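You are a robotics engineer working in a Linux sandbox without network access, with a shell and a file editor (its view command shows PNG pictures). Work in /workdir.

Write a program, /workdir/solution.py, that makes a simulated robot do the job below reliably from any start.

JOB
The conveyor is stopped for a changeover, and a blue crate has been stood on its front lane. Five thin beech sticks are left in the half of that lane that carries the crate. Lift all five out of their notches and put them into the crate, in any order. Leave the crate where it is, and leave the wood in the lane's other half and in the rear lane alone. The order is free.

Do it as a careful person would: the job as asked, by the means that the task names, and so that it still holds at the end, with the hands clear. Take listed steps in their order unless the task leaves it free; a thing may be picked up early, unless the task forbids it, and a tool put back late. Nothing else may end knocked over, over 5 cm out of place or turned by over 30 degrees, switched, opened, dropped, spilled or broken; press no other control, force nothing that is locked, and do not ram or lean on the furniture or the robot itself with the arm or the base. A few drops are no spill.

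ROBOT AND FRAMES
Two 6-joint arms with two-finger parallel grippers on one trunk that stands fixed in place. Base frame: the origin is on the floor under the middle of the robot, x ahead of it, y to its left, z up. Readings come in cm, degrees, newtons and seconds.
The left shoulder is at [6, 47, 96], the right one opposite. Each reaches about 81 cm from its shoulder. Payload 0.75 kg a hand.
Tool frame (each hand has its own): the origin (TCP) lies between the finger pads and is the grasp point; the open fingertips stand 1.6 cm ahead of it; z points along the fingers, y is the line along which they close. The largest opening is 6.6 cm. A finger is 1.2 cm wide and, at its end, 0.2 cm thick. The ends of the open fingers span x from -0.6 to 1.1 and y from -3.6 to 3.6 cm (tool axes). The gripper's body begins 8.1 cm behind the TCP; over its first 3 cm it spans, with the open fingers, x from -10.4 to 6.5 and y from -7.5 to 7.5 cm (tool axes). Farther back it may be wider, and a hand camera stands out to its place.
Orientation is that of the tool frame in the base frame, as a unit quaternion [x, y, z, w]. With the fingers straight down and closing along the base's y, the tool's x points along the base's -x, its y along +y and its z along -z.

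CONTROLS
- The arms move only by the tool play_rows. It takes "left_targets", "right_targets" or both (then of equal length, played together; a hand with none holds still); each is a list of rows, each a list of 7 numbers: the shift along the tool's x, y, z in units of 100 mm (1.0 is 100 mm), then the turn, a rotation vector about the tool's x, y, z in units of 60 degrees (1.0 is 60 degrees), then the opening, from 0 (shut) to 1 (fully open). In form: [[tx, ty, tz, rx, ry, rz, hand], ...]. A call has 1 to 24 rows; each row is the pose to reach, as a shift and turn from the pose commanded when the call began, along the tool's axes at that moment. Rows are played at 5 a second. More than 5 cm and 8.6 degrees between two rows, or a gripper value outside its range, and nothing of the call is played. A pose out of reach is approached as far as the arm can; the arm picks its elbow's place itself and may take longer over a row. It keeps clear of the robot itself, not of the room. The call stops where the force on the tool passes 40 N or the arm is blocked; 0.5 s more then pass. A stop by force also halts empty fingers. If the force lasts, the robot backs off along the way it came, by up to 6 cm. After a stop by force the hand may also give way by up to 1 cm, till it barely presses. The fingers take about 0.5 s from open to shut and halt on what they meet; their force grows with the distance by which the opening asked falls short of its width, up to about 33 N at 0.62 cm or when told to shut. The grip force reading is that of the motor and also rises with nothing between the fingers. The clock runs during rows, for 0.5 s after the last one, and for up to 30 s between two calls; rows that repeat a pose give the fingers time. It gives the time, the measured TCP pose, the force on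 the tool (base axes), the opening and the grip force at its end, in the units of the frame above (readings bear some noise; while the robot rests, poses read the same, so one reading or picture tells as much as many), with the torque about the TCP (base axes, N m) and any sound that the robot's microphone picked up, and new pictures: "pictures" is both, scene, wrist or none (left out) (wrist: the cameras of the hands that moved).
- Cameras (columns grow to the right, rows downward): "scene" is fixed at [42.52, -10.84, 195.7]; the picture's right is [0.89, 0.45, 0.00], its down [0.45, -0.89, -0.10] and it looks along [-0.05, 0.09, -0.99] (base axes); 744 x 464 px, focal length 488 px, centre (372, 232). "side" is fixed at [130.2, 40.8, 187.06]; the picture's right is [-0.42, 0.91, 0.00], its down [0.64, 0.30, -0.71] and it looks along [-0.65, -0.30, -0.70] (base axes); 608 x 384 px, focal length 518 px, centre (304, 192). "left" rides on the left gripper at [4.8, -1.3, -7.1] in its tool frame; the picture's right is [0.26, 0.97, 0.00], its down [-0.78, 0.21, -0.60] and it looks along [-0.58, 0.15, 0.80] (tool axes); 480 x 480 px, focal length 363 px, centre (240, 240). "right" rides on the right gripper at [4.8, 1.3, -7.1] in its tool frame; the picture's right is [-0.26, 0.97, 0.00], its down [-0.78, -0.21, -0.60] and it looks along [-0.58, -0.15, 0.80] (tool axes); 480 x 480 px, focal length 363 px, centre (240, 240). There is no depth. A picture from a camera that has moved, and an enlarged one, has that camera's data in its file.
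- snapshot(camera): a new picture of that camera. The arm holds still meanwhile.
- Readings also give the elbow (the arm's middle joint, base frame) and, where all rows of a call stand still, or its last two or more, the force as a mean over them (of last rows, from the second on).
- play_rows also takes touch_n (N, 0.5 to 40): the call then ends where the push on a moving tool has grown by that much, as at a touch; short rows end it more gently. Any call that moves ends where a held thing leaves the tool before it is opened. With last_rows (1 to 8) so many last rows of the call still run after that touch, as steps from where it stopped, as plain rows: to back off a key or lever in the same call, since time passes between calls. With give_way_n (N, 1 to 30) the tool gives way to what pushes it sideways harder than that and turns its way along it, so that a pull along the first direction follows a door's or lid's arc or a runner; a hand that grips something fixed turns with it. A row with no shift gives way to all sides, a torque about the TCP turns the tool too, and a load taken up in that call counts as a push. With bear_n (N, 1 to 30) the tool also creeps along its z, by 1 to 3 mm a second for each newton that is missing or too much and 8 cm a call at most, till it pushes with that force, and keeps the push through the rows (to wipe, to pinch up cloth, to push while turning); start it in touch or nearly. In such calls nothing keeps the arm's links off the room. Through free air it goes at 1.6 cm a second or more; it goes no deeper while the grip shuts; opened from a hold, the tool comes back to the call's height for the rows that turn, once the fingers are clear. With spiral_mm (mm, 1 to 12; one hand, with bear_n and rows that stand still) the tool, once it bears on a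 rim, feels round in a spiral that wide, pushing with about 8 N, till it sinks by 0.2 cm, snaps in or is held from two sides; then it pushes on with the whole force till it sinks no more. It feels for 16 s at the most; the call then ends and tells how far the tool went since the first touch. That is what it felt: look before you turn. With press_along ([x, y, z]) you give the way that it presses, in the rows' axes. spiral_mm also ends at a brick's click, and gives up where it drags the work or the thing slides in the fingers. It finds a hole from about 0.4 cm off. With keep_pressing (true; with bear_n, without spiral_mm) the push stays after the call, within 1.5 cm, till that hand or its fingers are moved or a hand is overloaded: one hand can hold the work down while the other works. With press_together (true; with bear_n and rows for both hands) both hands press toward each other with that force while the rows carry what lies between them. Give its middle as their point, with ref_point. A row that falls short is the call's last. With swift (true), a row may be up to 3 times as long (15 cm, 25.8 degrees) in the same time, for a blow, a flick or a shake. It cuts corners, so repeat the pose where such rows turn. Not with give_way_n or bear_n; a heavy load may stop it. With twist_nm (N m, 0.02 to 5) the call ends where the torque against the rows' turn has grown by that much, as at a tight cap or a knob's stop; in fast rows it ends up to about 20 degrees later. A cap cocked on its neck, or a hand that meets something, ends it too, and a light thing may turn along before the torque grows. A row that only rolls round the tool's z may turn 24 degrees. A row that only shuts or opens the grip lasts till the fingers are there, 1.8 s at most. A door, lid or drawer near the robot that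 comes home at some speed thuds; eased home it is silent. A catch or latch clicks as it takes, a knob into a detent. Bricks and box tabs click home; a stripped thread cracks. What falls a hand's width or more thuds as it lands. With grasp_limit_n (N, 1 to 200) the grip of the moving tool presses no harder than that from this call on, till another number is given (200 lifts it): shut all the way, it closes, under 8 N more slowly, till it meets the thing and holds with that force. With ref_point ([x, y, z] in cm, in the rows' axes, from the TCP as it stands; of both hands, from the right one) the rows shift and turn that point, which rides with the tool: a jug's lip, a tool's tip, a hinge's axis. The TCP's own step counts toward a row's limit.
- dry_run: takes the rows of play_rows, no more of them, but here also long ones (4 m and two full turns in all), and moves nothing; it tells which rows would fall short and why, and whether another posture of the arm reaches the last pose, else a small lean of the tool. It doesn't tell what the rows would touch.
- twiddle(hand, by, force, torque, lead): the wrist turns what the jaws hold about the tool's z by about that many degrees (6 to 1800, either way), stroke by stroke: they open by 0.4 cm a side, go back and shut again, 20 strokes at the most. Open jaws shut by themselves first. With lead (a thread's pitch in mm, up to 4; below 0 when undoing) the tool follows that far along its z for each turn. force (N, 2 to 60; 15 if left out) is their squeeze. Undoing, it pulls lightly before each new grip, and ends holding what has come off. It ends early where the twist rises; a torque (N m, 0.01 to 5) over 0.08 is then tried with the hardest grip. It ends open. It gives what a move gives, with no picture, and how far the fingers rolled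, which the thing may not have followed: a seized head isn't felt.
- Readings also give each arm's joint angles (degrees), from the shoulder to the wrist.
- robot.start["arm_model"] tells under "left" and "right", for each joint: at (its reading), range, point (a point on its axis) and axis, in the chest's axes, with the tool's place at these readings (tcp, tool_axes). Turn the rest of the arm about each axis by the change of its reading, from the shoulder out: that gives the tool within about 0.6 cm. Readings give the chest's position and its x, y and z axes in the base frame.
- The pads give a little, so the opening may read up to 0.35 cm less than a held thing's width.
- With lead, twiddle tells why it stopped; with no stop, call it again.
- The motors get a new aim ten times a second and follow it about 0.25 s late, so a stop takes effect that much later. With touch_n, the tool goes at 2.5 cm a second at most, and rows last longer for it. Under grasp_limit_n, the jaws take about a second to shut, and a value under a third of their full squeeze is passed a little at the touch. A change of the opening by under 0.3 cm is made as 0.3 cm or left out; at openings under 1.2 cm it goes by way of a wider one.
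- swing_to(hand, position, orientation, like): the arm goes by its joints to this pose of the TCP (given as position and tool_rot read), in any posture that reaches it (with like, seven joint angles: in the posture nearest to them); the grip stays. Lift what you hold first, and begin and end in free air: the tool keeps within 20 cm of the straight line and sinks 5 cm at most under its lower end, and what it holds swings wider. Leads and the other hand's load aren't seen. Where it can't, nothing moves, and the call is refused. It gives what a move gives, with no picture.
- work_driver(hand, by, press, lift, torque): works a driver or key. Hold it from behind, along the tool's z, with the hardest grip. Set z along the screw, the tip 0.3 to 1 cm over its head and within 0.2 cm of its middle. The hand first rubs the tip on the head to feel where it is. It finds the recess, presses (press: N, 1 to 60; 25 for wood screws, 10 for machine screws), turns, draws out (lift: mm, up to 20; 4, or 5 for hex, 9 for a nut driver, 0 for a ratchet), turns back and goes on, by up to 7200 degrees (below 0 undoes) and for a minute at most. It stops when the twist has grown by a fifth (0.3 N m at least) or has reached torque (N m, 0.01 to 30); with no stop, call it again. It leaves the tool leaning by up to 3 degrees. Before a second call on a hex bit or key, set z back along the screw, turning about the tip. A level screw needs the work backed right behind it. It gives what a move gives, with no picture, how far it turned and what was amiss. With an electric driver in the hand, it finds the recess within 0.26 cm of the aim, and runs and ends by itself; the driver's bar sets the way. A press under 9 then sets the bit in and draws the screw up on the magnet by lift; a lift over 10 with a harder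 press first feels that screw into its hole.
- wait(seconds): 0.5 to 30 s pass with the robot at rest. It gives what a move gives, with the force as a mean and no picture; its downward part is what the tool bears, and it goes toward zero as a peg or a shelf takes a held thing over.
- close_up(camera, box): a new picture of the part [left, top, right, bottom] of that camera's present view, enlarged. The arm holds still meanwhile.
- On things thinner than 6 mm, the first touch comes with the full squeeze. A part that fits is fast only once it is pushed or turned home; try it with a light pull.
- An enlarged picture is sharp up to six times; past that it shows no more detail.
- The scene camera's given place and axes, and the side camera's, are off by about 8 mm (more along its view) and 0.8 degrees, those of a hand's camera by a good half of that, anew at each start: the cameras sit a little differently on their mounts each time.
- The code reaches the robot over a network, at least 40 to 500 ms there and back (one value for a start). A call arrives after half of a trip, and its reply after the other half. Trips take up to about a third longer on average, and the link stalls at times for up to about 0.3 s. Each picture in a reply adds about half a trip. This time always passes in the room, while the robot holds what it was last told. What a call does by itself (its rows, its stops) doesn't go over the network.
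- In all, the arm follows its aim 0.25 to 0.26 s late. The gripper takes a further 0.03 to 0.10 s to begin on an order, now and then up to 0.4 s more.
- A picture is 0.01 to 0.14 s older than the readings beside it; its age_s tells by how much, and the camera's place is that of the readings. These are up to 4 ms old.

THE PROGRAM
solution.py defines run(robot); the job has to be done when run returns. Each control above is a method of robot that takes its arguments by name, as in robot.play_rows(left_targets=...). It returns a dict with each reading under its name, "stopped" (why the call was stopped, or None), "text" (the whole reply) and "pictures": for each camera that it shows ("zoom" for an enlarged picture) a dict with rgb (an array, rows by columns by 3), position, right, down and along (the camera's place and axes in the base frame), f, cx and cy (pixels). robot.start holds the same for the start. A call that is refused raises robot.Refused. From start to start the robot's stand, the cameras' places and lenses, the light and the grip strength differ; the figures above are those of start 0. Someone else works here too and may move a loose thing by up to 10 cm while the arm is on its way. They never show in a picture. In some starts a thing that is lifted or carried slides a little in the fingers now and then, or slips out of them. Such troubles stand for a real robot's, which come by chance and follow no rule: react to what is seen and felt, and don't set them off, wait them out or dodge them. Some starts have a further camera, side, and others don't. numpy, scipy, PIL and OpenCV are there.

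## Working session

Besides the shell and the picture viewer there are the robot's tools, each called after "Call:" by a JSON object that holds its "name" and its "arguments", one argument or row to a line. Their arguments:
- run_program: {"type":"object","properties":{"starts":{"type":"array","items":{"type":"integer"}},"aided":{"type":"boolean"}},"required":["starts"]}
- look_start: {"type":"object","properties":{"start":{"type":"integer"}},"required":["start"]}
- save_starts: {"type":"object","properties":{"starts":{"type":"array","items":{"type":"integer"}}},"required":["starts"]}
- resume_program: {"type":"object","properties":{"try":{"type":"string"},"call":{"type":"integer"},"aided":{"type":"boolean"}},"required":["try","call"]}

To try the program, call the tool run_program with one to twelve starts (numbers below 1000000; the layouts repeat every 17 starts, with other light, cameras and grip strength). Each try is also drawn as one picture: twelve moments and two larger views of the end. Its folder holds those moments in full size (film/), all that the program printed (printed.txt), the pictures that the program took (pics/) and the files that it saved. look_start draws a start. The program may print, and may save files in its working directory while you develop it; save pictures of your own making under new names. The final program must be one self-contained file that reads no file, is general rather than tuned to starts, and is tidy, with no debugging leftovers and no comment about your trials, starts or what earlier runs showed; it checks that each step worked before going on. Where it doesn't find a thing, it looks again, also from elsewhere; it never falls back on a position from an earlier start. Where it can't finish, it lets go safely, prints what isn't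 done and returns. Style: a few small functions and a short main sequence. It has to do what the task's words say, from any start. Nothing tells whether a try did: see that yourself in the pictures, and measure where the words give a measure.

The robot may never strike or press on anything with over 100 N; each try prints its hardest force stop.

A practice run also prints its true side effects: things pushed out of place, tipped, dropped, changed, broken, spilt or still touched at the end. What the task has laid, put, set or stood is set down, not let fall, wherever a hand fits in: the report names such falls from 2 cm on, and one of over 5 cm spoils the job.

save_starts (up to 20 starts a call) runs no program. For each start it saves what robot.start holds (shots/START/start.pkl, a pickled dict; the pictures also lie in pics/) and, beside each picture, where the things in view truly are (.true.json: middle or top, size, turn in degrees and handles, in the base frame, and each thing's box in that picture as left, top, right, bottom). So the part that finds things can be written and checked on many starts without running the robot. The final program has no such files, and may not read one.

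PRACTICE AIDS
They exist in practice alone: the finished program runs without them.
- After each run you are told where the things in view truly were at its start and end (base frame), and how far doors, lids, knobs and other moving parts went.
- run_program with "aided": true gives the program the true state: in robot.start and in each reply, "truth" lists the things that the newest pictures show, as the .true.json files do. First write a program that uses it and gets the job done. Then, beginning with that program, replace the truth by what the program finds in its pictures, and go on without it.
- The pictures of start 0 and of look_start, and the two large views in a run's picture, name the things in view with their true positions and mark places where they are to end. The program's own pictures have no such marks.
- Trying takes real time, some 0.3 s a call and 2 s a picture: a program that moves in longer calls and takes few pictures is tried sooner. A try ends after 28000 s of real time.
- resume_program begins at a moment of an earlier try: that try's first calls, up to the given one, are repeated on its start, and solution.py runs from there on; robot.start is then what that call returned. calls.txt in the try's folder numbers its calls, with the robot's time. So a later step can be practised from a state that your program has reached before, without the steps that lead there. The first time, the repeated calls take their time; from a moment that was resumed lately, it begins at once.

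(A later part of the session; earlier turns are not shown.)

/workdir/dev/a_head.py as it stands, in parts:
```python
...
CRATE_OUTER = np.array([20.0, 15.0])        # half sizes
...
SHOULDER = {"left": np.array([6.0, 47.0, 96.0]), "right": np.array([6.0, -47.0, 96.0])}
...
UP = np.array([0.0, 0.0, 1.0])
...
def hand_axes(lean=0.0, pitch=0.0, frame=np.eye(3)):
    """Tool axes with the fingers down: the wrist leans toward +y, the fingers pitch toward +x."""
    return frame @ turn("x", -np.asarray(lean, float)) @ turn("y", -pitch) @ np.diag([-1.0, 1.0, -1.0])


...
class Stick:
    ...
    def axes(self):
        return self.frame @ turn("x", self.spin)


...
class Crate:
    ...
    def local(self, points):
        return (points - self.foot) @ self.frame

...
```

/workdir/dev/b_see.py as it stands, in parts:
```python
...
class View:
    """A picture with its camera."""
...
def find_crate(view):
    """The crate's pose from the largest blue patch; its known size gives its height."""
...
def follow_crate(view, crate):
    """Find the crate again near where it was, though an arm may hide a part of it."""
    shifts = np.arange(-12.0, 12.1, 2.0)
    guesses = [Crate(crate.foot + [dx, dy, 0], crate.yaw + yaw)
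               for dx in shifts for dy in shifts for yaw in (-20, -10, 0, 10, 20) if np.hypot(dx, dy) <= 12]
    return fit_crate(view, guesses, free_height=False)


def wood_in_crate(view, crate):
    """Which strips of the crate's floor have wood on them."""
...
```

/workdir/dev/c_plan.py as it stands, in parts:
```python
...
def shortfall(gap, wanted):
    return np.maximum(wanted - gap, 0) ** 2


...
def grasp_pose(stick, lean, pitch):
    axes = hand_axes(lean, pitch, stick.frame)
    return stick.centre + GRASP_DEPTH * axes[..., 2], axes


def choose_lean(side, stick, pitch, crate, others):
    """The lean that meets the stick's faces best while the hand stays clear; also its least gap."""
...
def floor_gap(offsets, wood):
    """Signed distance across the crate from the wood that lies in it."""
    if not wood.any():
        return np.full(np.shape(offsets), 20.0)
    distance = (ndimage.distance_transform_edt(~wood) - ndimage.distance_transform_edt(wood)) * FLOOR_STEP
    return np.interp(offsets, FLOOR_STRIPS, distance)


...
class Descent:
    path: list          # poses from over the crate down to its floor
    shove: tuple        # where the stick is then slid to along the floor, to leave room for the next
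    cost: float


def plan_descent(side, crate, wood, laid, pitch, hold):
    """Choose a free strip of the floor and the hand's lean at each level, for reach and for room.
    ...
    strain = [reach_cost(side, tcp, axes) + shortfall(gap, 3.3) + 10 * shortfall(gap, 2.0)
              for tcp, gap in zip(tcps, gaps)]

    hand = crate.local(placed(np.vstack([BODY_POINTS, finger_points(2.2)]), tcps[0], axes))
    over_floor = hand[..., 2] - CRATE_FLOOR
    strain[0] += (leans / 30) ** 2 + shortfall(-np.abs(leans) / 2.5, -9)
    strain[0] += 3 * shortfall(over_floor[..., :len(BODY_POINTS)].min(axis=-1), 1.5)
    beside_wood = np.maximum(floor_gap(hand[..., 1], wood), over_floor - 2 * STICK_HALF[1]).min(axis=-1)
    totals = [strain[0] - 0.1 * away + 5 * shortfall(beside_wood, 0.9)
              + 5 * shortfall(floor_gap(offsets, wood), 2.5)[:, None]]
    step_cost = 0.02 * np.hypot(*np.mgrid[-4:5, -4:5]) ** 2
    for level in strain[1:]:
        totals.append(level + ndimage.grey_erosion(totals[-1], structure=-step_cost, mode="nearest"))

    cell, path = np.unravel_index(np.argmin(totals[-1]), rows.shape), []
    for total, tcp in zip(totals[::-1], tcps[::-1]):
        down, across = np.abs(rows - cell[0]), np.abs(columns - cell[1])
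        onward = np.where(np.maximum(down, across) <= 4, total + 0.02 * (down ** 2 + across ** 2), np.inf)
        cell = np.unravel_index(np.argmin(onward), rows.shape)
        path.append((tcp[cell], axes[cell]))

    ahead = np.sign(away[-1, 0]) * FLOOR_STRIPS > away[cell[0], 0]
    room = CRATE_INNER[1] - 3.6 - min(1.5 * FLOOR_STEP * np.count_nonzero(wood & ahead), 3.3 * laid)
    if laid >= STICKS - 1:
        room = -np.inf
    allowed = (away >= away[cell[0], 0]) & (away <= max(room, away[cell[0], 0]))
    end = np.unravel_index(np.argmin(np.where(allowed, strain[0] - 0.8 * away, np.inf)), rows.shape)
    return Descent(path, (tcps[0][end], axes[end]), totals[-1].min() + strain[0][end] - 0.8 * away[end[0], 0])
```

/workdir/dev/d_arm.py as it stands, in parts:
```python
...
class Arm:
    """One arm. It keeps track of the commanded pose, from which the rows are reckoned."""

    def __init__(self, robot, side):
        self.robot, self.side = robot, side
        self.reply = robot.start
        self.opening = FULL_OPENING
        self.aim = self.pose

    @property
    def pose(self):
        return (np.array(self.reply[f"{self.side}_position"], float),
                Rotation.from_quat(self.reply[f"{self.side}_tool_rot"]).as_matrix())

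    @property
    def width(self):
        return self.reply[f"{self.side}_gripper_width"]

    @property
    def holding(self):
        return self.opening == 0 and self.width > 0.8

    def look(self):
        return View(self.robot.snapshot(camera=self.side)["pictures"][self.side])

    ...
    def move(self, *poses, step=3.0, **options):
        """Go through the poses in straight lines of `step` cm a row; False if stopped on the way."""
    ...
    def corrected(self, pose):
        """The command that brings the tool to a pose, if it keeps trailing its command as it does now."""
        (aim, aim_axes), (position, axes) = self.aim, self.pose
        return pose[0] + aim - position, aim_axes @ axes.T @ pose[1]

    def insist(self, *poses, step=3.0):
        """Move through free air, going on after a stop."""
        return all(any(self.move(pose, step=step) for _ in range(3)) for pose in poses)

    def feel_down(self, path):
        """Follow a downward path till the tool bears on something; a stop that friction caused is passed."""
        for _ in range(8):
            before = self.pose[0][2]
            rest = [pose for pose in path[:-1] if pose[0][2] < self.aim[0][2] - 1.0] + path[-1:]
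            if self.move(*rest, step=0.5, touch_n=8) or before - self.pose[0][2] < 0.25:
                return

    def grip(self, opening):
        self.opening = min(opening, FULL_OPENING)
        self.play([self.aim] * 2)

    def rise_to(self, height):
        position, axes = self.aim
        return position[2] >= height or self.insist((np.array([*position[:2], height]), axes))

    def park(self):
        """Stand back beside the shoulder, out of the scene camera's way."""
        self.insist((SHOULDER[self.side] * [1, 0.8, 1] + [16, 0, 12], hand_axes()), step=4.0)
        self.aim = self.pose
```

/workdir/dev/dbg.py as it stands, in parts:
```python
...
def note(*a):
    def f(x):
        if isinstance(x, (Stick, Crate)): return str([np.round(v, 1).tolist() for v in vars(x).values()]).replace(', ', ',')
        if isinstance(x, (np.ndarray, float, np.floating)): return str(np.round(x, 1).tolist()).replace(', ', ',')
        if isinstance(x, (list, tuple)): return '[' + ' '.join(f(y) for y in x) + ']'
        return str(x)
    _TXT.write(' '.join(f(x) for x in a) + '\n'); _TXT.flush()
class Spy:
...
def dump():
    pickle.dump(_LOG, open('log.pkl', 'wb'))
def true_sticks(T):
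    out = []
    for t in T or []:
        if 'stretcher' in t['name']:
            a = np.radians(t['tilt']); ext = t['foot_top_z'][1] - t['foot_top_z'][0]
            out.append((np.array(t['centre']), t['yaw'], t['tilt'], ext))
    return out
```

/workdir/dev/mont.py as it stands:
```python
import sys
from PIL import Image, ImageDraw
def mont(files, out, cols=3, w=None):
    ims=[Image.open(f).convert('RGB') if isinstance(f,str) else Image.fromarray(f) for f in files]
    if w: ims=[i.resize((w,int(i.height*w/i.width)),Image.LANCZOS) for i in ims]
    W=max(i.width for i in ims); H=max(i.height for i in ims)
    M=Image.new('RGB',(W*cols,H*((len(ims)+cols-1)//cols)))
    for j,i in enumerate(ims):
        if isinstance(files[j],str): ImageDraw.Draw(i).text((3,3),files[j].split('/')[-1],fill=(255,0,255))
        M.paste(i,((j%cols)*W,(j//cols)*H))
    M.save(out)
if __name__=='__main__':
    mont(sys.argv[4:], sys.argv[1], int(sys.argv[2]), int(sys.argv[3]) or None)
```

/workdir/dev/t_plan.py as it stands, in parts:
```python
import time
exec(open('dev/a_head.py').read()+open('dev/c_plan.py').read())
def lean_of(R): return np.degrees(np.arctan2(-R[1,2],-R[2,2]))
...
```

View /workdir/v/a.png

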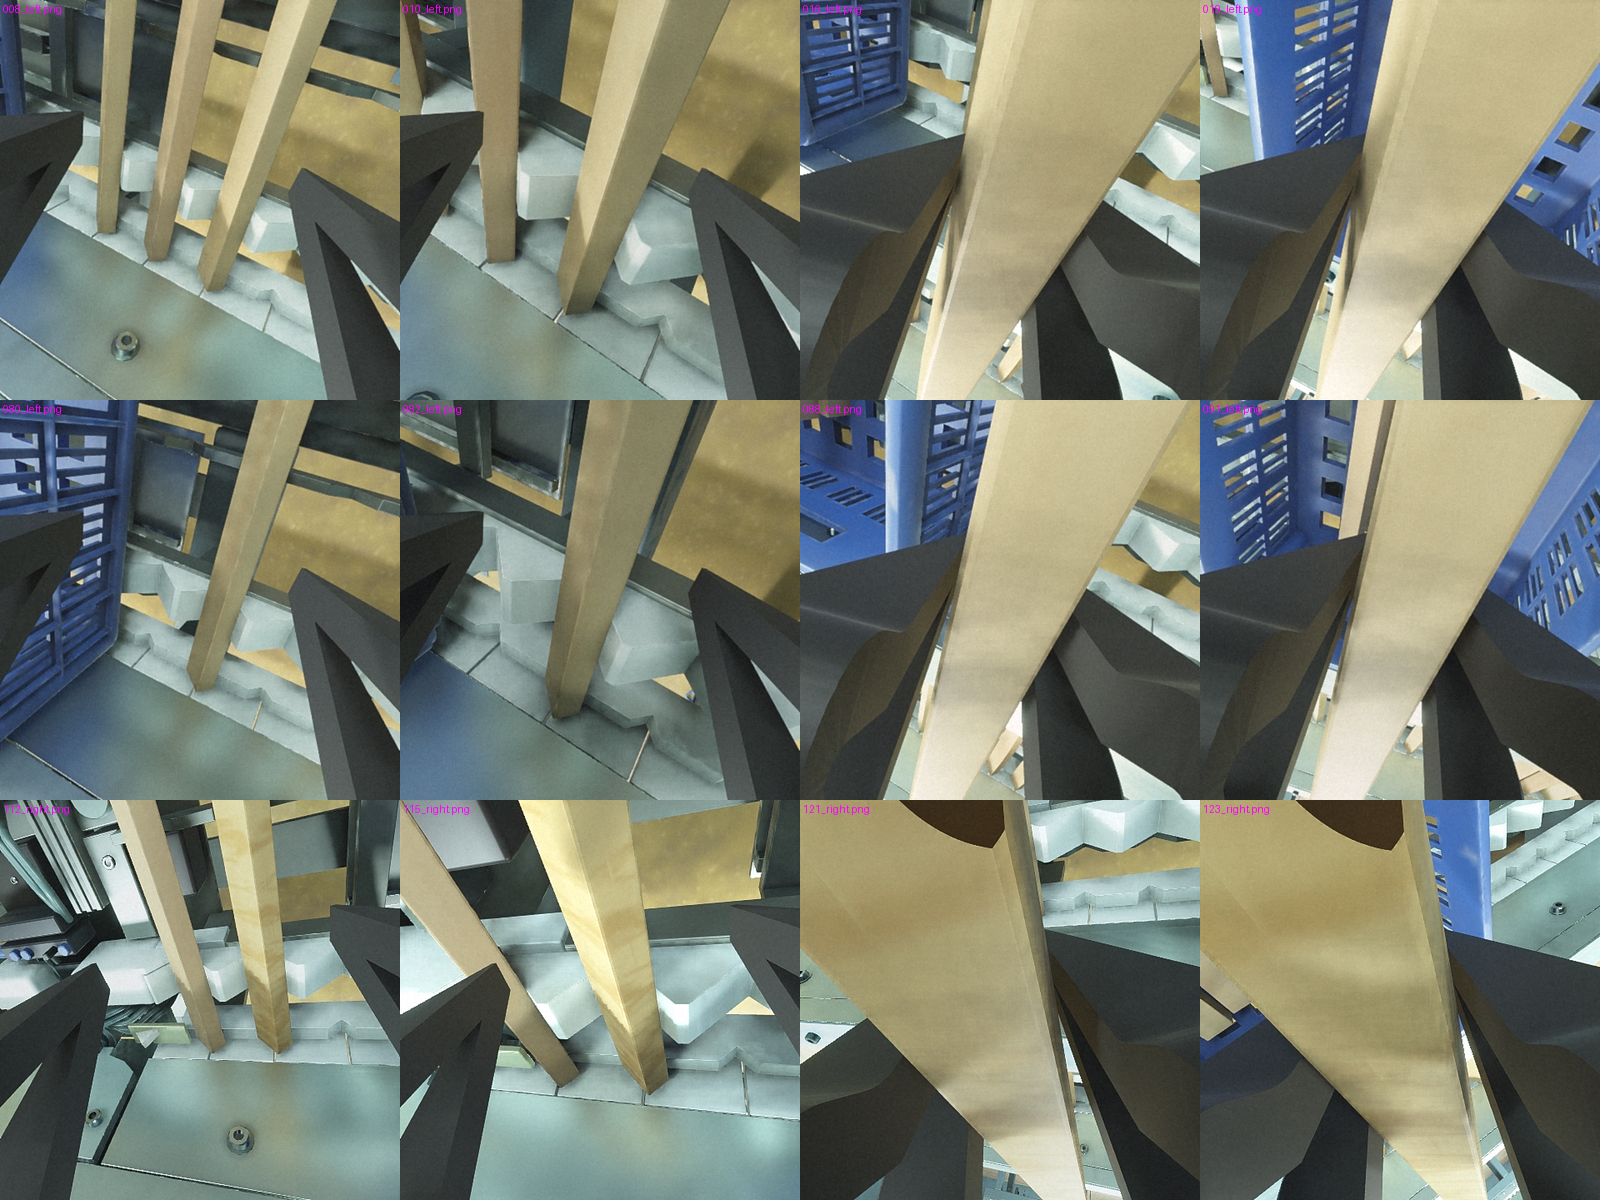

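```bash
cd /workdir; R=runs/006_start3/pics; Q=runs/006_start11/pics; ls $Q | grep scene.png | tr '\n' ' '; python3 - <<'E'
import pickle,sys
sys.path.insert(0,'dev')
from mont import mont
ims=[]
for r in ('006_start3','006_start11'):
    L=pickle.load(open(f'runs/{r}/log.pkl','rb'))
    s=[e for e in L if e['tag']=='sceneover']
    print(r,s[0]['pictures']['scene']['position'])
    ims+=[s[i]['pictures']['scene']['rgb'] for i in (0,2,3)]
mont(ims,'v/a.png',3,620)
import glob
for i in range(17):
    S=pickle.load(open(f'shots/{i}/start.pkl','rb')); p=S['pictures']['scene']; print(i,[round(x,1) for x in p['position']],[round(x,2) for x in p['along']],round(p['f']),p['rgb'].shape,'side' in S['pictures'], round(S['pictures']['left']['f']))
E
```

```text
000_scene.png 003_scene.png 020_scene.png 047_scene.png 056_scene.png 073_scene.png 095_scene.png 112_scene.png 129_scene.png 145_scene.png 160_scene.png 175_scene.png 187_scene.png 006_start3 [ 54.29  -1.7  195.02]
006_start11 [ 57.27 -32.72 192.26]
0 [np.float64(42.5), np.float64(-10.8), np.float64(195.7)] [np.float64(-0.05), np.float64(0.09), np.float64(-1.0)] 488 (464, 744, 3) True 363
1 [np.float64(60.9), np.float64(-15.2), np.float64(194.9)] [np.float64(-0.13), np.float64(0.08), np.float64(-0.99)] 525 (464, 744, 3) True 363
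2 [np.float64(50.4), np.float64(37.2), np.float64(189.4)] [np.float64(-0.08), np.float64(-0.31), np.float64(-0.95)] 494 (464, 744, 3) True 363
3 [np.float64(54.3), np.float64(-1.7), np.float64(195.0)] [np.float64(-0.17), np.float64(0.03), np.float64(-0.99)] 608 (464, 744, 3) True 363
4 [np.float64(62.4), np.float64(-29.3), np.float64(191.8)] [np.float64(-0.15), np.float64(0.19), np.float64(-0.97)] 486 (464, 744, 3) True 363
5 [np.float64(56.9), np.float64(-7.6), np.float64(195.5)] [np.float64(-0.1), np.float64(0.05), np.float64(-0.99)] 545 (464, 744, 3) True 363
6 [np.float64(57.4), np.float64(-27.5), np.float64(190.5)] [np.float64(-0.15), np.float64(0.21), np.float64(-0.97)] 495 (464, 744, 3) True 363
7 [np.float64(58.7), np.float64(-35.6), np.float64(190.4)] [np.float64(-0.12), np.float64(0.25), np.float64(-0.96)] 482 (464, 744, 3) True 363
8 [np.float64(49.5), np.float64(-5.2), np.float64(196.3)] [np.float64(-0.02), np.float64(0.03), np.float64(-1.0)] 532 (464, 744, 3) True 363
9 [np.float64(54.4), np.float64(-12.5), np.float64(194.5)] [np.float64(-0.12), np.float64(0.09), np.float64(-0.99)] 545 (464, 744, 3) True 363
10 [np.float64(62.3), np.float64(3.6), np.float64(195.1)] [np.float64(-0.17), np.float64(-0.07), np.float64(-0.98)] 561 (464, 744, 3) True 363
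11 [np.float64(57.3), np.float64(-32.7), np.float64(192.3)] [np.float64(-0.08), np.float64(0.23), np.float64(-0.97)] 480 (464, 744, 3) True 363
12 [np.float64(58.9), np.float64(-30.3), np.float64(192.0)] [np.float64(-0.12), np.float64(0.21), np.float64(-0.97)] 482 (464, 744, 3) True 363
13 [np.float64(63.8), np.float64(35.2), np.float64(188.4)] [np.float64(-0.16), np.float64(-0.28), np.float64(-0.94)] 490 (464, 744, 3) True 363
14 [np.float64(64.5), np.float64(-1.4), np.float64(194.6)] [np.float64(-0.22), np.float64(0.03), np.float64(-0.97)] 597 (464, 744, 3) True 363
15 [np.float64(35.4), np.float64(35.1), np.float64(189.8)] [np.float64(0.07), np.float64(-0.3), np.float64(-0.95)] 509 (464, 744, 3) True 363
16 [np.float64(54.0), np.float64(14.5), np.float64(195.2)] [np.float64(-0.08), np.float64(-0.12), np.float64(-0.99)] 493 (464, 744, 3) True 363
```

View /workdir/v/a.png

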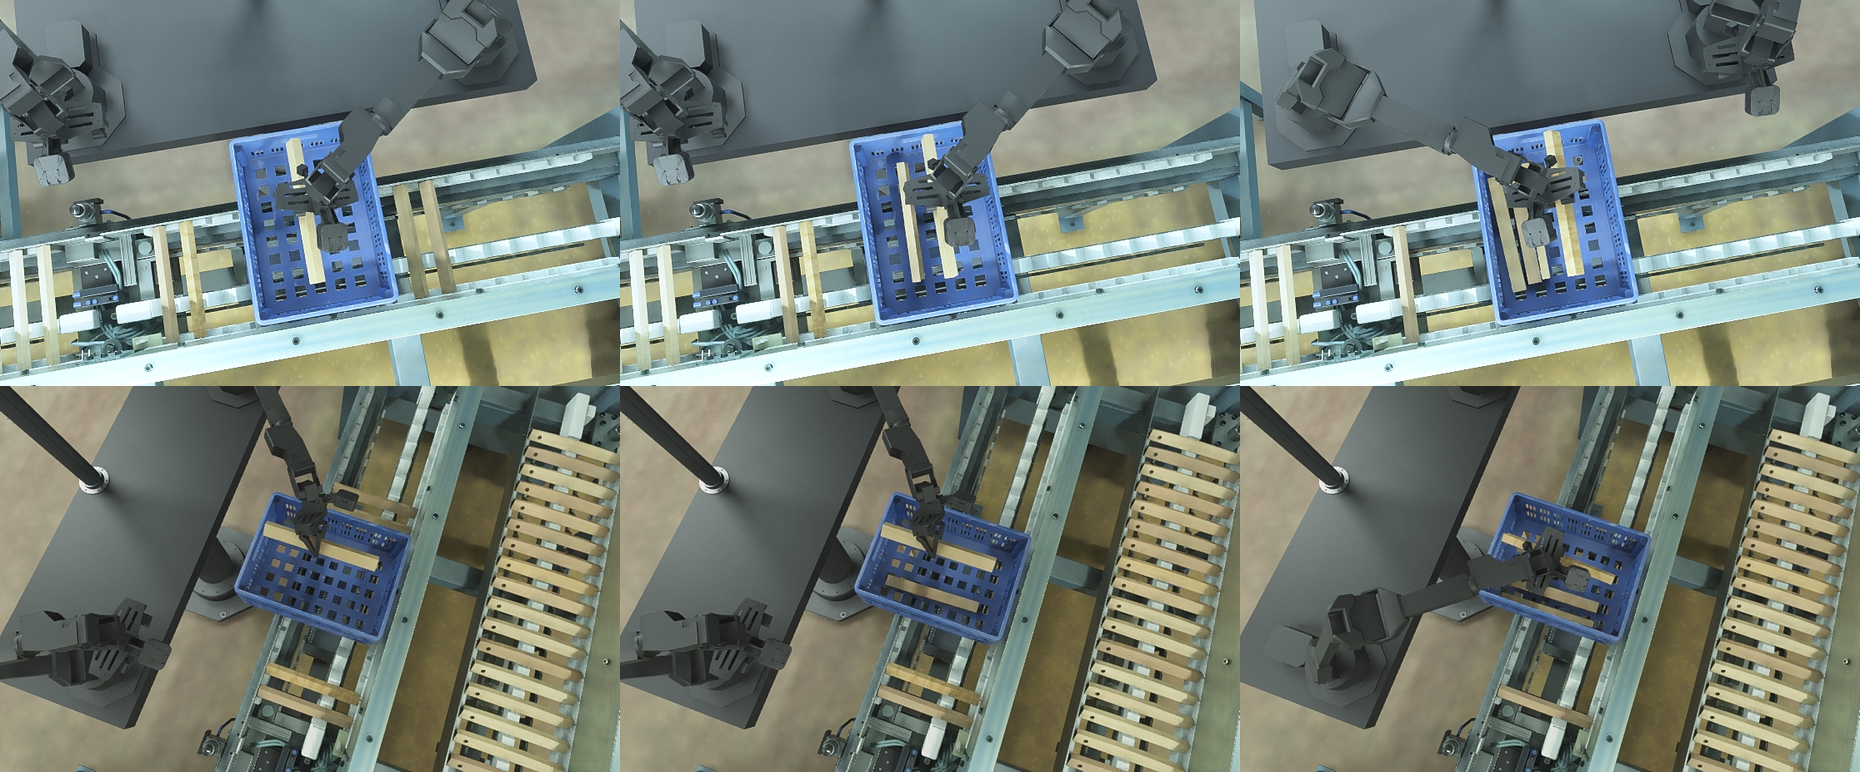

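```bash
cd /workdir; python3 - <<'E'
import re
s=open('dev/d_arm.py').read()
a=s.index('    def feel_down'); b=s.index('    def grip')
s=s[:a]+'''    def shift(self, offset, step=0.5, **options):
        return self.move((self.aim[0] + offset, self.aim[1]), step=step, **options)

    def land(self, depth):
        """Go straight down till the tool bears on something; False if it meets nothing within `depth`.

        Friction alone can end a guarded move, so each stop is tested by a short plain push.
        """
        lowest = self.height - depth
        while not self.shift((lowest - self.aim[0][2]) * UP, touch_n=8) and self.holding:
            stop = self.height
            self.shift(-1.5 * UP)
            if stop - self.height < 0.4:
                return self.shift((self.height - self.aim[0][2]) * UP) or True
            if self.height < lowest + 1.5:
                break
        return False

'''+s[b:]
s=s.replace('''    @property
    def width(self):''','''    @property
    def height(self):
        return self.pose[0][2]

    @property
    def width(self):''')
open('dev/d_arm.py','w').write(s)
s=open('dev/c_plan.py').read()
s=s.replace('''    totals = [strain[0] - 0.1 * away + 5 * shortfall(beside_wood, 0.9)
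              + 5 * shortfall(floor_gap(offsets, wood), 2.5)[:, None]]''','''    totals = [sum(strain[:3]) - 0.1 * away + 5 * shortfall(beside_wood, 0.9)
              + 5 * shortfall(floor_gap(offsets, wood), 2.5)[:, None]]''')
s=s.replace("for level in strain[1:]:","for level in strain[3:]:")
s=s.replace("    path: list          # poses from over the crate down to its floor","    path: list          # poses from over the crate down to where the way goes straight down\n    floor: tuple        # the pose in which the stick meets the floor")
s=s.replace("return Descent(path, (tcps[0][end]","return Descent(path, (tcps[0][cell], axes[cell]), (tcps[0][end]")
open('dev/c_plan.py','w').write(s)
E
cat dev/t_plan.py
```

```text
import time
exec(open('dev/a_head.py').read()+open('dev/c_plan.py').read())
def lean_of(R): return np.degrees(np.arctan2(-R[1,2],-R[2,2]))
for cx,cy in [(42,1.5),(47,-3.5),(47,1.5),(52,-3.5)]:
  for W in (2.1,3.3):
    crate=Crate(np.array([cx,cy,73.8]),0.); laid=[]; out=[]
    for o in 'LLLRR':
        side={'L':'left','R':'right'}[o]; sg=-1 if o=='L' else 1
        wood=np.zeros(len(FLOOR_STRIPS),bool)
        for y in laid: wood|=np.abs(FLOOR_STRIPS-y)<W/2
        res={p:plan_descent(side,crate,wood,len(laid),p,np.zeros(3)) for p in (12,18,24)}
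        p=min(res,key=lambda p:res[p].cost+p/12)
        d=res[p]; path=d.path; tcp,R=path[-1]; ye=tcp[1]-cy; yf=d.shove[0][1]-cy
        g=min(crate_gap(side,t,r,2.5,crate) for t,r in path+[d.shove]); st=max(stretch(side,t,r) for t,r in path+[d.shove])
        out.append(f'{o}{p} {ye:+.1f}/{lean_of(R):+.0f}>{yf:+.1f}/{lean_of(d.shove[1]):+.0f} g{g:.1f} s{st:.0f} c{d.cost:.0f}')
        lim=sg*yf+2.0+W/2; new=[]
        for y in sorted(laid,key=lambda y:sg*y):
            if sg*y>sg*ye: y=sg*max(sg*y,lim); lim=sg*y+W
            new.append(y)
        laid=new+[yf]
    print(cx,cy,W,' | '.join(out), np.round(sorted(laid),1))
```

```bash
cd /workdir; sed -i 's/path=d.path; tcp,R=path\[-1\]/path=d.path+[d.floor]; tcp,R=path[-1]/' dev/t_plan.py; python3 dev/t_plan.py
cat > dev/p4.py <<'E'
def main(robot):
    arms = {s: Arm(robot, s) for s in SHOULDER}
    for a in arms.values(): a.park()
    def scene(tag):
        robot.tag = tag
        v = View(robot.snapshot(camera='scene')['pictures']['scene'])
        g = [t for t in robot.truth if t['name'] == 'good crate'][0]
        return v, Crate(np.array(g['top']) - [0, 0, 1.2], g['yaw']), [Stick(c, y, 0, t) for c, y, t, e in true_sticks(robot.truth)]
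    def near(c): return min(true_sticks(robot.truth) or [(np.zeros(3),0,0,0)], key=lambda s: np.linalg.norm(s[0] - c))
    v, crate, sticks = scene('scene'); seen = find_crate(v)
    for it in range(9):
        if it: v, crate, sticks = scene('scene'); seen = follow_crate(v, seen)
        out = [s for s in sticks if np.any(np.abs(crate.local(s.centre)[:2]) > CRATE_OUTER) and s.centre[2] > 60]
        note('crate', crate, 'out', out if len(out) > 5 - it else len(out))
        if not out: break
        stick = max(out, key=lambda s: s.centre[1]); others = [s for s in out if s is not stick]
        side = 'left' if stick.centre[1] > crate.foot[1] else 'right'; a = arms[side]
        wood = wood_in_crate(v, seen); laid = 5 - len(out)
        hold = np.array([-0.3, 0, -0.8])
        pitch = min((12, 18, 24), key=lambda p: plan_descent(side, crate, wood, laid, p, hold).cost + p / 12)
        lean, gap = choose_lean(side, stick, pitch, crate, others)
        tcp, axes = grasp_pose(stick, lean, pitch)
        a.grip(6.6)
        a.insist((np.array([stick.centre[0] - 12, stick.centre[1], crate.rim + 6]), hand_axes(0, -8, crate.frame)))
        robot.tag = 'look'; a.look()
        top = tcp - 9 * axes[:, 2]
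        a.insist((np.array([*top[:2], crate.rim + 2]), axes))
        moved = False
        for back in (9, 4.5):
            a.move((tcp - back * axes[:, 2], axes) if back == 9 else a.corrected((tcp - back * axes[:, 2], axes)), step=1.5)
            robot.tag = 'hover%d' % back; a.look()
            if np.linalg.norm(near(stick.centre)[0] - stick.centre) > 0.5:
                note('MOVED', stick, near(stick.centre)); moved = True; break
        if moved: a.rise_to(crate.rim + 8); a.park(); continue
        a.move(a.corrected((tcp, axes)), step=1)
        e = (a.pose[0] - tcp) @ axes
        a.grip(0); w0 = a.width
        p, R = a.aim
        ok = a.move((p + [0, 0, 5], R), step=1) and a.move((np.array([p[0] - 1.5, p[1], crate.rim + 10]), R))
        note(side, 'pitch', pitch, 'lean', lean, 'gap', gap, 'err', e, 'w', w0, a.width)
        def held(tag):
            robot.tag = tag; a.look(); c, y, t, ext = near(a.pose[0])
            note('  ', tag, 'hold', (c - a.pose[0]) @ a.pose[1], 'yaw', y, 'tilt', t, 'ext', ext, 'w', a.width)
        if a.holding:
            held('held')
            d = plan_descent(side, crate, wood, laid, pitch, hold)
            a.move(d.path[0])
        if a.holding:
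            a.move(a.corrected((d.path[0][0] - 3 * UP, d.path[0][1])), step=1.5)
            held('over'); v, c2, _ = scene('sceneover')
            if np.linalg.norm(c2.foot - crate.foot) > 0.5:
                note('CRATE MOVED', c2); crate = c2; d = plan_descent(side, crate, wood, laid, pitch, hold); a.move(d.path[0])
            ok = a.move(*[a.corrected(q) for q in d.path[1:]], step=1.5) and a.shift(-2.5 * UP, step=1)
            z0 = a.pose[0] - d.floor[0]
            landed = a.land(9)
            note('   from', z0, ok, 'landed', landed, a.pose[0] - d.floor[0], 'y', crate.local(a.pose[0])[1])
            if a.holding and np.linalg.norm(d.shove[0] - d.floor[0]) > 0.8:
                up = (a.height - d.floor[0][2] + 1.2) * UP
                a.move((d.floor[0] + up, d.floor[1]), (d.shove[0] + up, d.shove[1]), step=0.7)
                z1 = a.pose[0] - d.shove[0]
                landed = a.land(6)
                note('   shoved', z1, landed, a.pose[0] - d.shove[0], 'y', crate.local(a.pose[0])[1])
            if it == 2 and 'side' in robot.start['pictures']: robot.tag = 'side'; robot.snapshot(camera='side')
            a.grip(3.9)
            p, R = a.aim
            a.insist((p - 5 * R[:, 2], R), step=1.5); a.insist(*d.path[::-1])
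        else: note('   LOST')
        a.rise_to(crate.rim + 8); a.park()
    note('end', [(round(s.centre[1] - crate.foot[1], 1), s.centre[2], s.yaw, s.spin) for s in sticks], crate)
E
cat dev/a_head.py dev/b_see.py dev/c_plan.py dev/d_arm.py dev/dbg.py dev/p4.py > solution.py
```

```text
42 1.5 2.1 L12 -4.0/+12>-6.0/+22 g2.9 s56 c-4 | L12 -2.0/+7>-6.0/+22 g2.9 s56 c-4 | L12 -2.0/+7>-3.0/+5 g3.3 s56 c-2 | R12 +3.5/-15>+6.0/-22 g2.9 s56 c-4 | R12 +2.0/-10>+2.0/-7 g4.6 s57 c-1 [-9. -6. -3.  2.  6.]
42 1.5 3.3 L12 -4.0/+12>-6.0/+22 g2.9 s56 c-4 | L12 -1.5/+7>-6.0/+22 g2.9 s56 c-4 | L12 -1.5/+7>-2.5/+2 g3.4 s56 c-2 | R12 +3.5/-15>+6.0/-22 g2.9 s56 c-4 | R12 +2.0/-10>+2.0/-7 g4.6 s57 c-0 [-9.6 -6.2 -2.5  2.   6. ]
47 -3.5 2.1 L24 -0.5/+15>-5.5/+22 g3.0 s58 c-3 | L24 -0.5/+15>-5.5/+22 g3.0 s58 c-3 | L18 -1.5/+20>-3.0/+22 g3.6 s57 c-1 | R12 +4.5/-15>+6.0/-22 g2.9 s56 c-4 | R12 +2.0/-7>+2.0/-5 g4.3 s57 c-1 [-8.6 -6.  -3.   2.   6. ]
47 -3.5 3.3 L24 -0.5/+15>-5.5/+22 g3.0 s58 c-3 | L24 -0.5/+15>-5.5/+22 g3.0 s58 c-3 | L18 -1.0/+20>-2.5/+20 g3.1 s57 c-1 | R12 +4.5/-15>+6.0/-22 g2.9 s56 c-4 | R12 +2.0/-10>+2.0/-5 g4.3 s56 c-0 [-9.4 -6.2 -2.5  2.   6. ]
47 1.5 2.1 L12 -3.5/+18>-6.0/+22 g2.9 s56 c-4 | L12 -2.0/+12>-6.0/+22 g2.9 s57 c-4 | L12 -2.0/+12>-3.0/+12 g4.3 s57 c-2 | R18 +3.0/-20>+5.5/-22 g3.2 s57 c-3 | R18 +2.0/-18>+2.0/-15 g4.4 s56 c-1 [-9.  -6.  -3.   2.   5.5]
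47 1.5 3.3 L12 -3.5/+18>-6.0/+22 g2.9 s56 c-4 | L12 -1.5/+12>-6.0/+22 g2.9 s56 c-4 | L12 -1.5/+12>-2.5/+12 g4.8 s56 c-2 | R18 +3.5/-20>+5.5/-22 g3.2 s57 c-3 | R12 +2.0/-18>+2.0/-18 g4.5 s57 c4 [-9.6 -6.2 -2.5  2.   5.6]
52 -3.5 2.1 L24 -1.5/+22>-2.5/+22 g2.6 s59 c2 | L24 +1.0/+10>-2.5/+22 g2.6 s59 c5 | L24 +1.0/+10>-2.5/+22 g2.6 s59 c5 | R12 +3.0/-22>+6.0/-22 g2.9 s58 c-3 | R18 +2.5/-18>+2.5/-12 g4.7 s57 c-1 [-7.6 -5.6 -2.5  2.5  6. ]
52 -3.5 3.3 L24 -1.5/+22>-2.5/+22 g2.6 s59 c2 | L24 +2.0/+7>-2.5/+22 g2.2 s59 c6 | L24 +2.0/+7>-2.5/+22 g2.2 s59 c6 | R12 +3.5/-22>+6.0/-22 g2.9 s58 c-3 | R18 +2.0/-10>+2.0/-12 g4.9 s57 c0 [-9.4 -6.2 -2.5  2.   6. ]
```

Call:
{"name": "run_program", "arguments": {
  "starts": [3,11,7],
  "aided": true
}}

```text
start 3: the program crashed; ended at 0 s after 0 calls; force stops 0; side effects: none; picture: runs/007_start3/film.png
truly, at the start (base frame, cm): thin beech stretcher middle [49.5, 25.1, 72.5], turned 0.0 degrees; good crate top [42.0, 1.5, 75.0], turned 0.0 degrees; thin beech stretcher middle [49.6, 31.8, 72.5], turned 0.0 degrees; thin beech stretcher middle [49.5, 38.5, 72.5], turned 0.0 degrees; stained beech stretcher middle [49.4, -28.9, 72.5], turned 0.0 degrees; thin beech stretcher middle [49.6, -35.6, 72.5], turned 0.0 degrees; blue crate middle [42.0, 1.5, 82.3], turned 0.0 degrees
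truly, at the end (base frame, cm): thin beech stretcher middle [49.5, 25.1, 72.5], turned 0.0 degrees; good crate top [42.0, 1.5, 75.0], turned 0.0 degrees; thin beech stretcher middle [49.6, 31.8, 72.5], turned 0.0 degrees; thin beech stretcher middle [49.5, 38.5, 72.5], turned 0.0 degrees; stained beech stretcher middle [49.4, -28.9, 72.5], turned 0.0 degrees; thin beech stretcher middle [49.6, -35.6, 72.5], turned 0.0 degrees; blue crate middle [42.0, 1.5, 82.3], turned 0.0 degrees
Traceback (most recent call last):
KeyError: 'run'

start 11: the program crashed; ended at 0 s after 0 calls; force stops 0; side effects: none; picture: runs/007_start11/film.png
truly, at the start (base frame, cm): thin beech stretcher middle [59.5, 20.1, 72.5], turned 0.0 degrees; good crate top [52.0, -3.5, 75.0], turned 0.0 degrees; thin beech stretcher middle [59.6, 26.8, 72.5], turned 0.0 degrees; thin beech stretcher middle [59.4, 33.6, 72.5], turned 0.0 degrees; stained beech stretcher middle [59.4, -33.8, 72.5], turned 0.0 degrees; thin beech stretcher middle [59.6, -40.6, 72.5], turned 0.0 degrees; blue crate middle [52.0, -3.5, 82.3], turned 0.0 degrees
truly, at the end (base frame, cm): thin beech stretcher middle [59.5, 20.1, 72.5], turned 0.0 degrees; good crate top [52.0, -3.5, 75.0], turned 0.0 degrees; thin beech stretcher middle [59.6, 26.8, 72.5], turned 0.0 degrees; thin beech stretcher middle [59.4, 33.6, 72.5], turned 0.0 degrees; stained beech stretcher middle [59.4, -33.8, 72.5], turned 0.0 degrees; thin beech stretcher middle [59.6, -40.6, 72.5], turned 0.0 degrees; blue crate middle [52.0, -3.5, 82.3], turned 0.0 degrees
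Traceback (most recent call last):
KeyError: 'run'

start 7: the program crashed; ended at 0 s after 0 calls; force stops 0; side effects: none; picture: runs/007_start7/film.png
truly, at the start (base frame, cm): thin beech stretcher middle [54.5, 20.1, 72.5], turned 0.0 degrees; good crate top [47.0, -3.5, 75.0], turned 0.0 degrees; thin beech stretcher middle [54.6, 26.8, 72.5], turned 0.0 degrees; thin beech stretcher middle [54.5, 33.5, 72.5], turned 0.0 degrees; stained beech stretcher middle [54.4, -33.9, 72.5], turned 0.0 degrees; thin beech stretcher middle [54.5, -40.6, 72.5], turned 0.0 degrees; blue crate middle [47.0, -3.5, 82.3], turned 0.0 degrees
truly, at the end (base frame, cm): thin beech stretcher middle [54.5, 20.1, 72.5], turned 0.0 degrees; good crate top [47.0, -3.5, 75.0], turned 0.0 degrees; thin beech stretcher middle [54.6, 26.8, 72.5], turned 0.0 degrees; thin beech stretcher middle [54.5, 33.5, 72.5], turned 0.0 degrees; stained beech stretcher middle [54.4, -33.9, 72.5], turned 0.0 degrees; thin beech stretcher middle [54.5, -40.6, 72.5], turned 0.0 degrees; blue crate middle [47.0, -3.5, 82.3], turned 0.0 degrees
Traceback (most recent call last):
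KeyError: 'run'
```

```bash
cd /workdir; cat >> dev/dbg.py <<'E'
def run(robot):
    robot = Spy(robot)
    try: main(robot)
    finally: dump()
E
cat dev/a_head.py dev/b_see.py dev/c_plan.py dev/d_arm.py dev/dbg.py dev/p4.py > solution.py; python3 -c "import solution; print(solution.run)"; rm -f trace.txt
```

```text
<function run at 0x7f3de84663e0>
```

Call:
{"name": "run_program", "arguments": {
  "starts": [3,11,7],
  "aided": true
}}

```text
start 3: the program ran to its end; ended at 286 s after 200 calls; force stops 0; side effects: none; picture: runs/008_start3/film.png
truly, at the start (base frame, cm): thin beech stretcher middle [49.5, 25.1, 72.5], turned 0.0 degrees; good crate top [42.0, 1.5, 75.0], turned 0.0 degrees; thin beech stretcher middle [49.6, 31.8, 72.5], turned 0.0 degrees; thin beech stretcher middle [49.5, 38.5, 72.5], turned 0.0 degrees; stained beech stretcher middle [49.4, -28.9, 72.5], turned 0.0 degrees; thin beech stretcher middle [49.6, -35.6, 72.5], turned 0.0 degrees; blue crate middle [42.0, 1.5, 82.3], turned 0.0 degrees
truly, at the end (base frame, cm): thin beech stretcher middle [40.7, 0.3, 75.9], turned -2.0 degrees; good crate top [41.9, 1.5, 75.0], turned 0.0 degrees; thin beech stretcher middle [40.4, -4.2, 75.9], turned 0.0 degrees; thin beech stretcher middle [39.9, -8.4, 76.6], turned 0.0 degrees; stained beech stretcher middle [39.4, 8.9, 76.6], turned 1.0 degrees; thin beech stretcher middle [40.3, 5.5, 76.6], turned 0.0 degrees; pressure knob middle [27.5, -55.7, 70.5], turned to 1440.0 degrees (shut 0.0, open 1440.0)
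truly, parts that move: pressure knob turns from 0 (shut) to 1440 (open) degrees: 1440 at the start, 1440 to 1440 on the way, 1440 at the end; walking beam slides from 0 (shut) to 67 (open) mm: 0 at the start, 0 to 0.1 on the way, 0.1 at the end; beam lift slides from 0 (shut) to 61 (open) mm: -0 at the start, -0 to -0 on the way, -0 at the end

start 11: the program ran to its end; ended at 240 s after 168 calls; force stops 2, the hardest at 40 N; side effects: none; picture: runs/008_start11/film.png
truly, at the start (base frame, cm): thin beech stretcher middle [59.5, 20.1, 72.5], turned 0.0 degrees; good crate top [52.0, -3.5, 75.0], turned 0.0 degrees; thin beech stretcher middle [59.6, 26.8, 72.5], turned 0.0 degrees; thin beech stretcher middle [59.4, 33.6, 72.5], turned 0.0 degrees; stained beech stretcher middle [59.4, -33.8, 72.5], turned 0.0 degrees; thin beech stretcher middle [59.6, -40.6, 72.5], turned 0.0 degrees; blue crate middle [52.0, -3.5, 82.3], turned 0.0 degrees
truly, at the end (base frame, cm): thin beech stretcher middle [49.9, -5.9, 76.6], turned 0.0 degrees; good crate top [52.0, -3.4, 75.0], turned 0.0 degrees; thin beech stretcher middle [48.5, -2.4, 76.6], turned -4.0 degrees; thin beech stretcher middle [49.9, -8.2, 76.6], turned 0.0 degrees; stained beech stretcher middle [49.9, 6.5, 76.6], turned -6.0 degrees; thin beech stretcher middle [49.4, 3.3, 76.6], turned -3.0 degrees
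truly, parts that move: walking beam slides from 0 (shut) to 67 (open) mm: 0 at the start, 0 to 0 on the way, 0 at the end; beam lift slides from 0 (shut) to 61 (open) mm: -0 at the start, -0 to -0 on the way, -0 at the end; pressure knob turns from 0 (shut) to 1440 (open) degrees: 1440 at the start, 1440 to 1440 on the way, 1440 at the end

start 7: the program ran to its end; ended at 231 s after 175 calls; force stops 0; side effects: none; picture: runs/008_start7/film.png
truly, at the start (base frame, cm): thin beech stretcher middle [54.5, 20.1, 72.5], turned 0.0 degrees; good crate top [47.0, -3.5, 75.0], turned 0.0 degrees; thin beech stretcher middle [54.6, 26.8, 72.5], turned 0.0 degrees; thin beech stretcher middle [54.5, 33.5, 72.5], turned 0.0 degrees; stained beech stretcher middle [54.4, -33.9, 72.5], turned 0.0 degrees; thin beech stretcher middle [54.5, -40.6, 72.5], turned 0.0 degrees; blue crate middle [47.0, -3.5, 82.3], turned 0.0 degrees
truly, at the end (base frame, cm): thin beech stretcher middle [45.2, -7.0, 76.6], turned 1.0 degrees; good crate top [47.0, -3.4, 75.0], turned 0.0 degrees; thin beech stretcher middle [44.4, -12.9, 75.9], turned 0.0 degrees; thin beech stretcher middle [44.0, -9.5, 75.9], turned 1.0 degrees; stained beech stretcher middle [44.6, 2.4, 76.6], turned 1.0 degrees; thin beech stretcher middle [45.1, -2.1, 76.6], turned 0.0 degrees
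truly, parts that move: walking beam slides from 0 (shut) to 67 (open) mm: 0 at the start, 0 to 0 on the way, 0 at the end; beam lift slides from 0 (shut) to 61 (open) mm: -0 at the start, -0 to -0 on the way, -0 at the end; pressure knob turns from 0 (shut) to 1440 (open) degrees: 1440 at the start, 1440 to 1440 on the way, 1440 at the end
```

```bash
cd /workdir; cat runs/008_start3/trace.txt runs/008_start11/trace.txt | sed 's/the force on the tool changed by as mu \[\]/T/' 
```

```text
crate [[42.0,1.5,73.8],0.0] out 5
left pitch 12 lean 25.0 gap 18.1 err [-0.1,-0.1,0.2] w 1.7 1.7
   held hold [0.5,0.0,-0.8] yaw -1.0 tilt 60 ext 4.1 w 1.7
   over hold [-0.2,1.1,-0.9] yaw 0.0 tilt 68 ext 5.0 w 1.7
   #23 t33 left [40.2,-2.1,79.4] w 1.7 T
   from [0.1,-0.2,5.2] True landed True [-0.2,0.2,3.1] y -3.4
   #27 t41 left [40.3,-4.6,77.5] w 1.7 T
   shoved [-0.4,0.3,2.9] True [0.0,-0.3,1.6] y -6.1
crate [[42.0,1.5,73.8],0.0] out 4
left pitch 12 lean 25.0 gap 11.4 err [-0.0,-0.1,0.0] w 1.7 1.7
   held hold [0.3,0.1,-0.7] yaw -1.0 tilt 62 ext 4.3 w 1.7
   over hold [-0.4,1.1,-0.8] yaw 0.0 tilt 75 ext 4.8 w 1.7
   #58 t84 left [40.3,0.9,77.0] w 1.7 T
   from [-0.1,-0.0,5.3] True landed True [-0.0,-0.1,1.1] y -0.7
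   #62 t91 left [40.4,-4.7,77.5] w 1.7 T
   shoved [-0.2,0.1,1.9] True [0.2,-0.5,1.6] y -6.3
crate [[42.0,1.6,73.8],0.0] out 3
   #85 t123 left [48.5,25.0,89.5] w 0.0 the held thing left the tool; the comm []
left pitch 12 lean 25.0 gap 4.6 err [-0.1,0.1,0.1] w 1.8 0.0
   LOST
crate [[42.0,1.6,73.8],0.0] out [[[48.4,25.3,73.9],-5.0,0,4] [[49.4,-28.9,72.5],0.0,0,45] [[49.6,-35.6,72.5],0.0,0,45]]
left pitch 12 lean 12.5 gap 3.1 err [-0.0,0.1,-0.1] w 3.0 3.1
   held hold [0.2,0.5,-0.0] yaw -6.0 tilt 3 ext 2.3 w 3.1
   over hold [-0.5,1.0,0.0] yaw -1.0 tilt 4 ext 4.0 w 3.1
   #108 t156 left [40.4,1.6,76.9] w 3.0 T
   from [0.2,0.1,5.3] True landed True [0.2,-0.0,1.0] y -0.1
   #112 t162 left [40.3,-0.7,77.2] w 3.0 T
   shoved [0.1,0.1,2.5] True [-0.0,0.3,1.4] y -2.2
crate [[42.0,1.6,73.8],0.0] out [[[49.4,-28.9,72.5],0.0,0,45] [[49.6,-35.6,72.5],0.0,0,45]]
right pitch 12 lean 15.0 gap 3.3 err [0.0,0.1,-0.1] w 1.8 1.7
   held hold [-0.0,0.1,-1.2] yaw 0.0 tilt 79 ext 3.9 w 1.7
   over hold [0.3,0.3,-1.0] yaw -2.0 tilt 127 ext 4.5 w 1.8
   #143 t205 right [40.1,7.3,77.1] w 1.8 T
   from [-0.0,0.1,5.0] True landed True [-0.1,-0.0,1.0] y 5.8
crate [[41.9,1.5,73.8],0.0] out [[[49.6,-35.6,72.5],0.0,0,45]]
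   #166 t237 right [48.6,-36.0,86.2] w 0.0 the held thing left the tool; the comm []
right pitch 12 lean 25.0 gap 7.2 err [0.3,-0.0,0.2] w 1.8 0.0
   LOST
crate [[41.9,1.5,73.8],0.0] out [[[49.4,-37.9,72.7],15.0,0,135]]
right pitch 12 lean -25.0 gap 20.5 err [-0.1,-0.0,-0.0] w 1.9 1.8
   held hold [0.0,-0.0,-0.3] yaw 12.0 tilt 115 ext 6.0 w 1.8
   over hold [0.1,0.4,-0.1] yaw -2.0 tilt 113 ext 7.3 w 1.8
   #189 t272 right [40.5,4.6,78.7] w 1.8 T
   from [0.4,-0.0,5.4] True landed True [0.3,-0.1,2.8] y 3.1
crate [[41.9,1.5,73.8],0.0] out []
end [[-1.2 75.9 -2.0 0] [-5.7 75.9 0.0 0] [-9.9 76.6 0.0 90] [7.4 76.6 1.0 90] [4.0 76.6 0.0 90]] [[41.9,1.5,73.8],0.0]
crate [[52.0,-3.5,73.8],0.0] out 5
left pitch 24 lean 15.0 gap 16.4 err [-0.0,-0.0,-0.0] w 1.8 1.8
   held hold [-0.3,-0.0,-0.8] yaw 0.0 tilt 74 ext 4.4 w 1.8
   over hold [-0.0,-0.4,-0.7] yaw 1.0 tilt 52 ext 5.6 w 1.8
   #23 t34 left [50.4,-4.1,79.2] w 1.8 T
   from [-0.0,0.2,5.0] True landed True [-0.1,0.3,3.0] y -0.5
crate [[52.0,-3.5,73.8],0.0] out 4
left pitch 24 lean 15.0 gap 9.6 err [0.0,0.1,0.1] w 1.8 1.8
   held hold [-0.3,-0.2,-1.0] yaw 0.0 tilt 75 ext 3.9 w 1.8
   over hold [-0.1,-0.4,-1.0] yaw 0.0 tilt 57 ext 4.6 w 1.8
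   #54 t78 left [50.3,-0.9,79.0] w 1.8 T
   from [0.0,0.0,5.1] True landed True [-0.2,0.3,2.9] y 2.7
   #57 t83 left [50.2,-1.0,78.4] w 1.8 the force on the tool passed its limit []
   #58 t84 left [50.2,-1.0,78.4] w 1.8 T
   #60 t87 left [50.4,-1.2,76.8] w 1.8 T
   shoved [-0.3,3.3,2.5] True [-0.1,3.1,0.9] y 2.3
   #66 t95 left [50.2,-1.5,84.8] w 3.9 the force on the tool passed its limit []
crate [[52.0,-3.4,73.8],0.0] out 3
left pitch 24 lean 20.0 gap 3.4 err [0.0,0.1,-0.0] w 1.8 1.8
   held hold [-0.1,-0.3,-0.8] yaw -1.0 tilt 70 ext 3.7 w 1.8
   over hold [0.0,-0.4,-0.7] yaw 0.0 tilt 50 ext 5.0 w 1.8
   #92 t133 left [50.2,-4.7,79.3] w 1.8 T
   from [-0.1,-0.0,5.2] True landed True [-0.3,0.1,3.4] y -1.2
crate [[52.0,-3.4,73.8],0.0] out 2
right pitch 12 lean 15.0 gap 3.2 err [-0.1,-0.1,-0.1] w 1.8 1.8
   held hold [0.4,0.1,-0.9] yaw 1.0 tilt 74 ext 7.8 w 1.8
   over hold [0.4,-0.0,-0.6] yaw -9.0 tilt 136 ext 6.6 w 1.8
   #124 t177 right [50.2,4.4,81.1] w 1.8 T
   #126 t179 right [49.9,4.1,79.6] w 1.8 T
   from [-0.1,-0.1,5.4] True landed True [-0.3,-0.3,3.3] y 7.6
crate [[52.0,-3.4,73.8],0.0] out 1
right pitch 18 lean 22.5 gap 8.0 err [-0.0,0.1,0.1] w 1.8 1.8
   held hold [0.1,0.1,-0.8] yaw 0.0 tilt 64 ext 4.7 w 1.8
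   over hold [0.3,0.2,-0.5] yaw -3.0 tilt 126 ext 4.9 w 1.8
   #157 t225 right [50.2,2.4,78.5] w 1.8 T
   from [0.1,-0.2,5.3] True landed True [-0.3,-0.5,2.4] y 5.8
crate [[52.0,-3.4,73.8],0.0] out 0
end [[-2.5 76.6 0.0 90] [1.0 76.6 -4.0 90] [-4.8 76.6 0.0 90] [9.9 76.6 -6.0 90] [6.7 76.6 -3.0 90]] [[52.0,-3.4,73.8],0.0]
```

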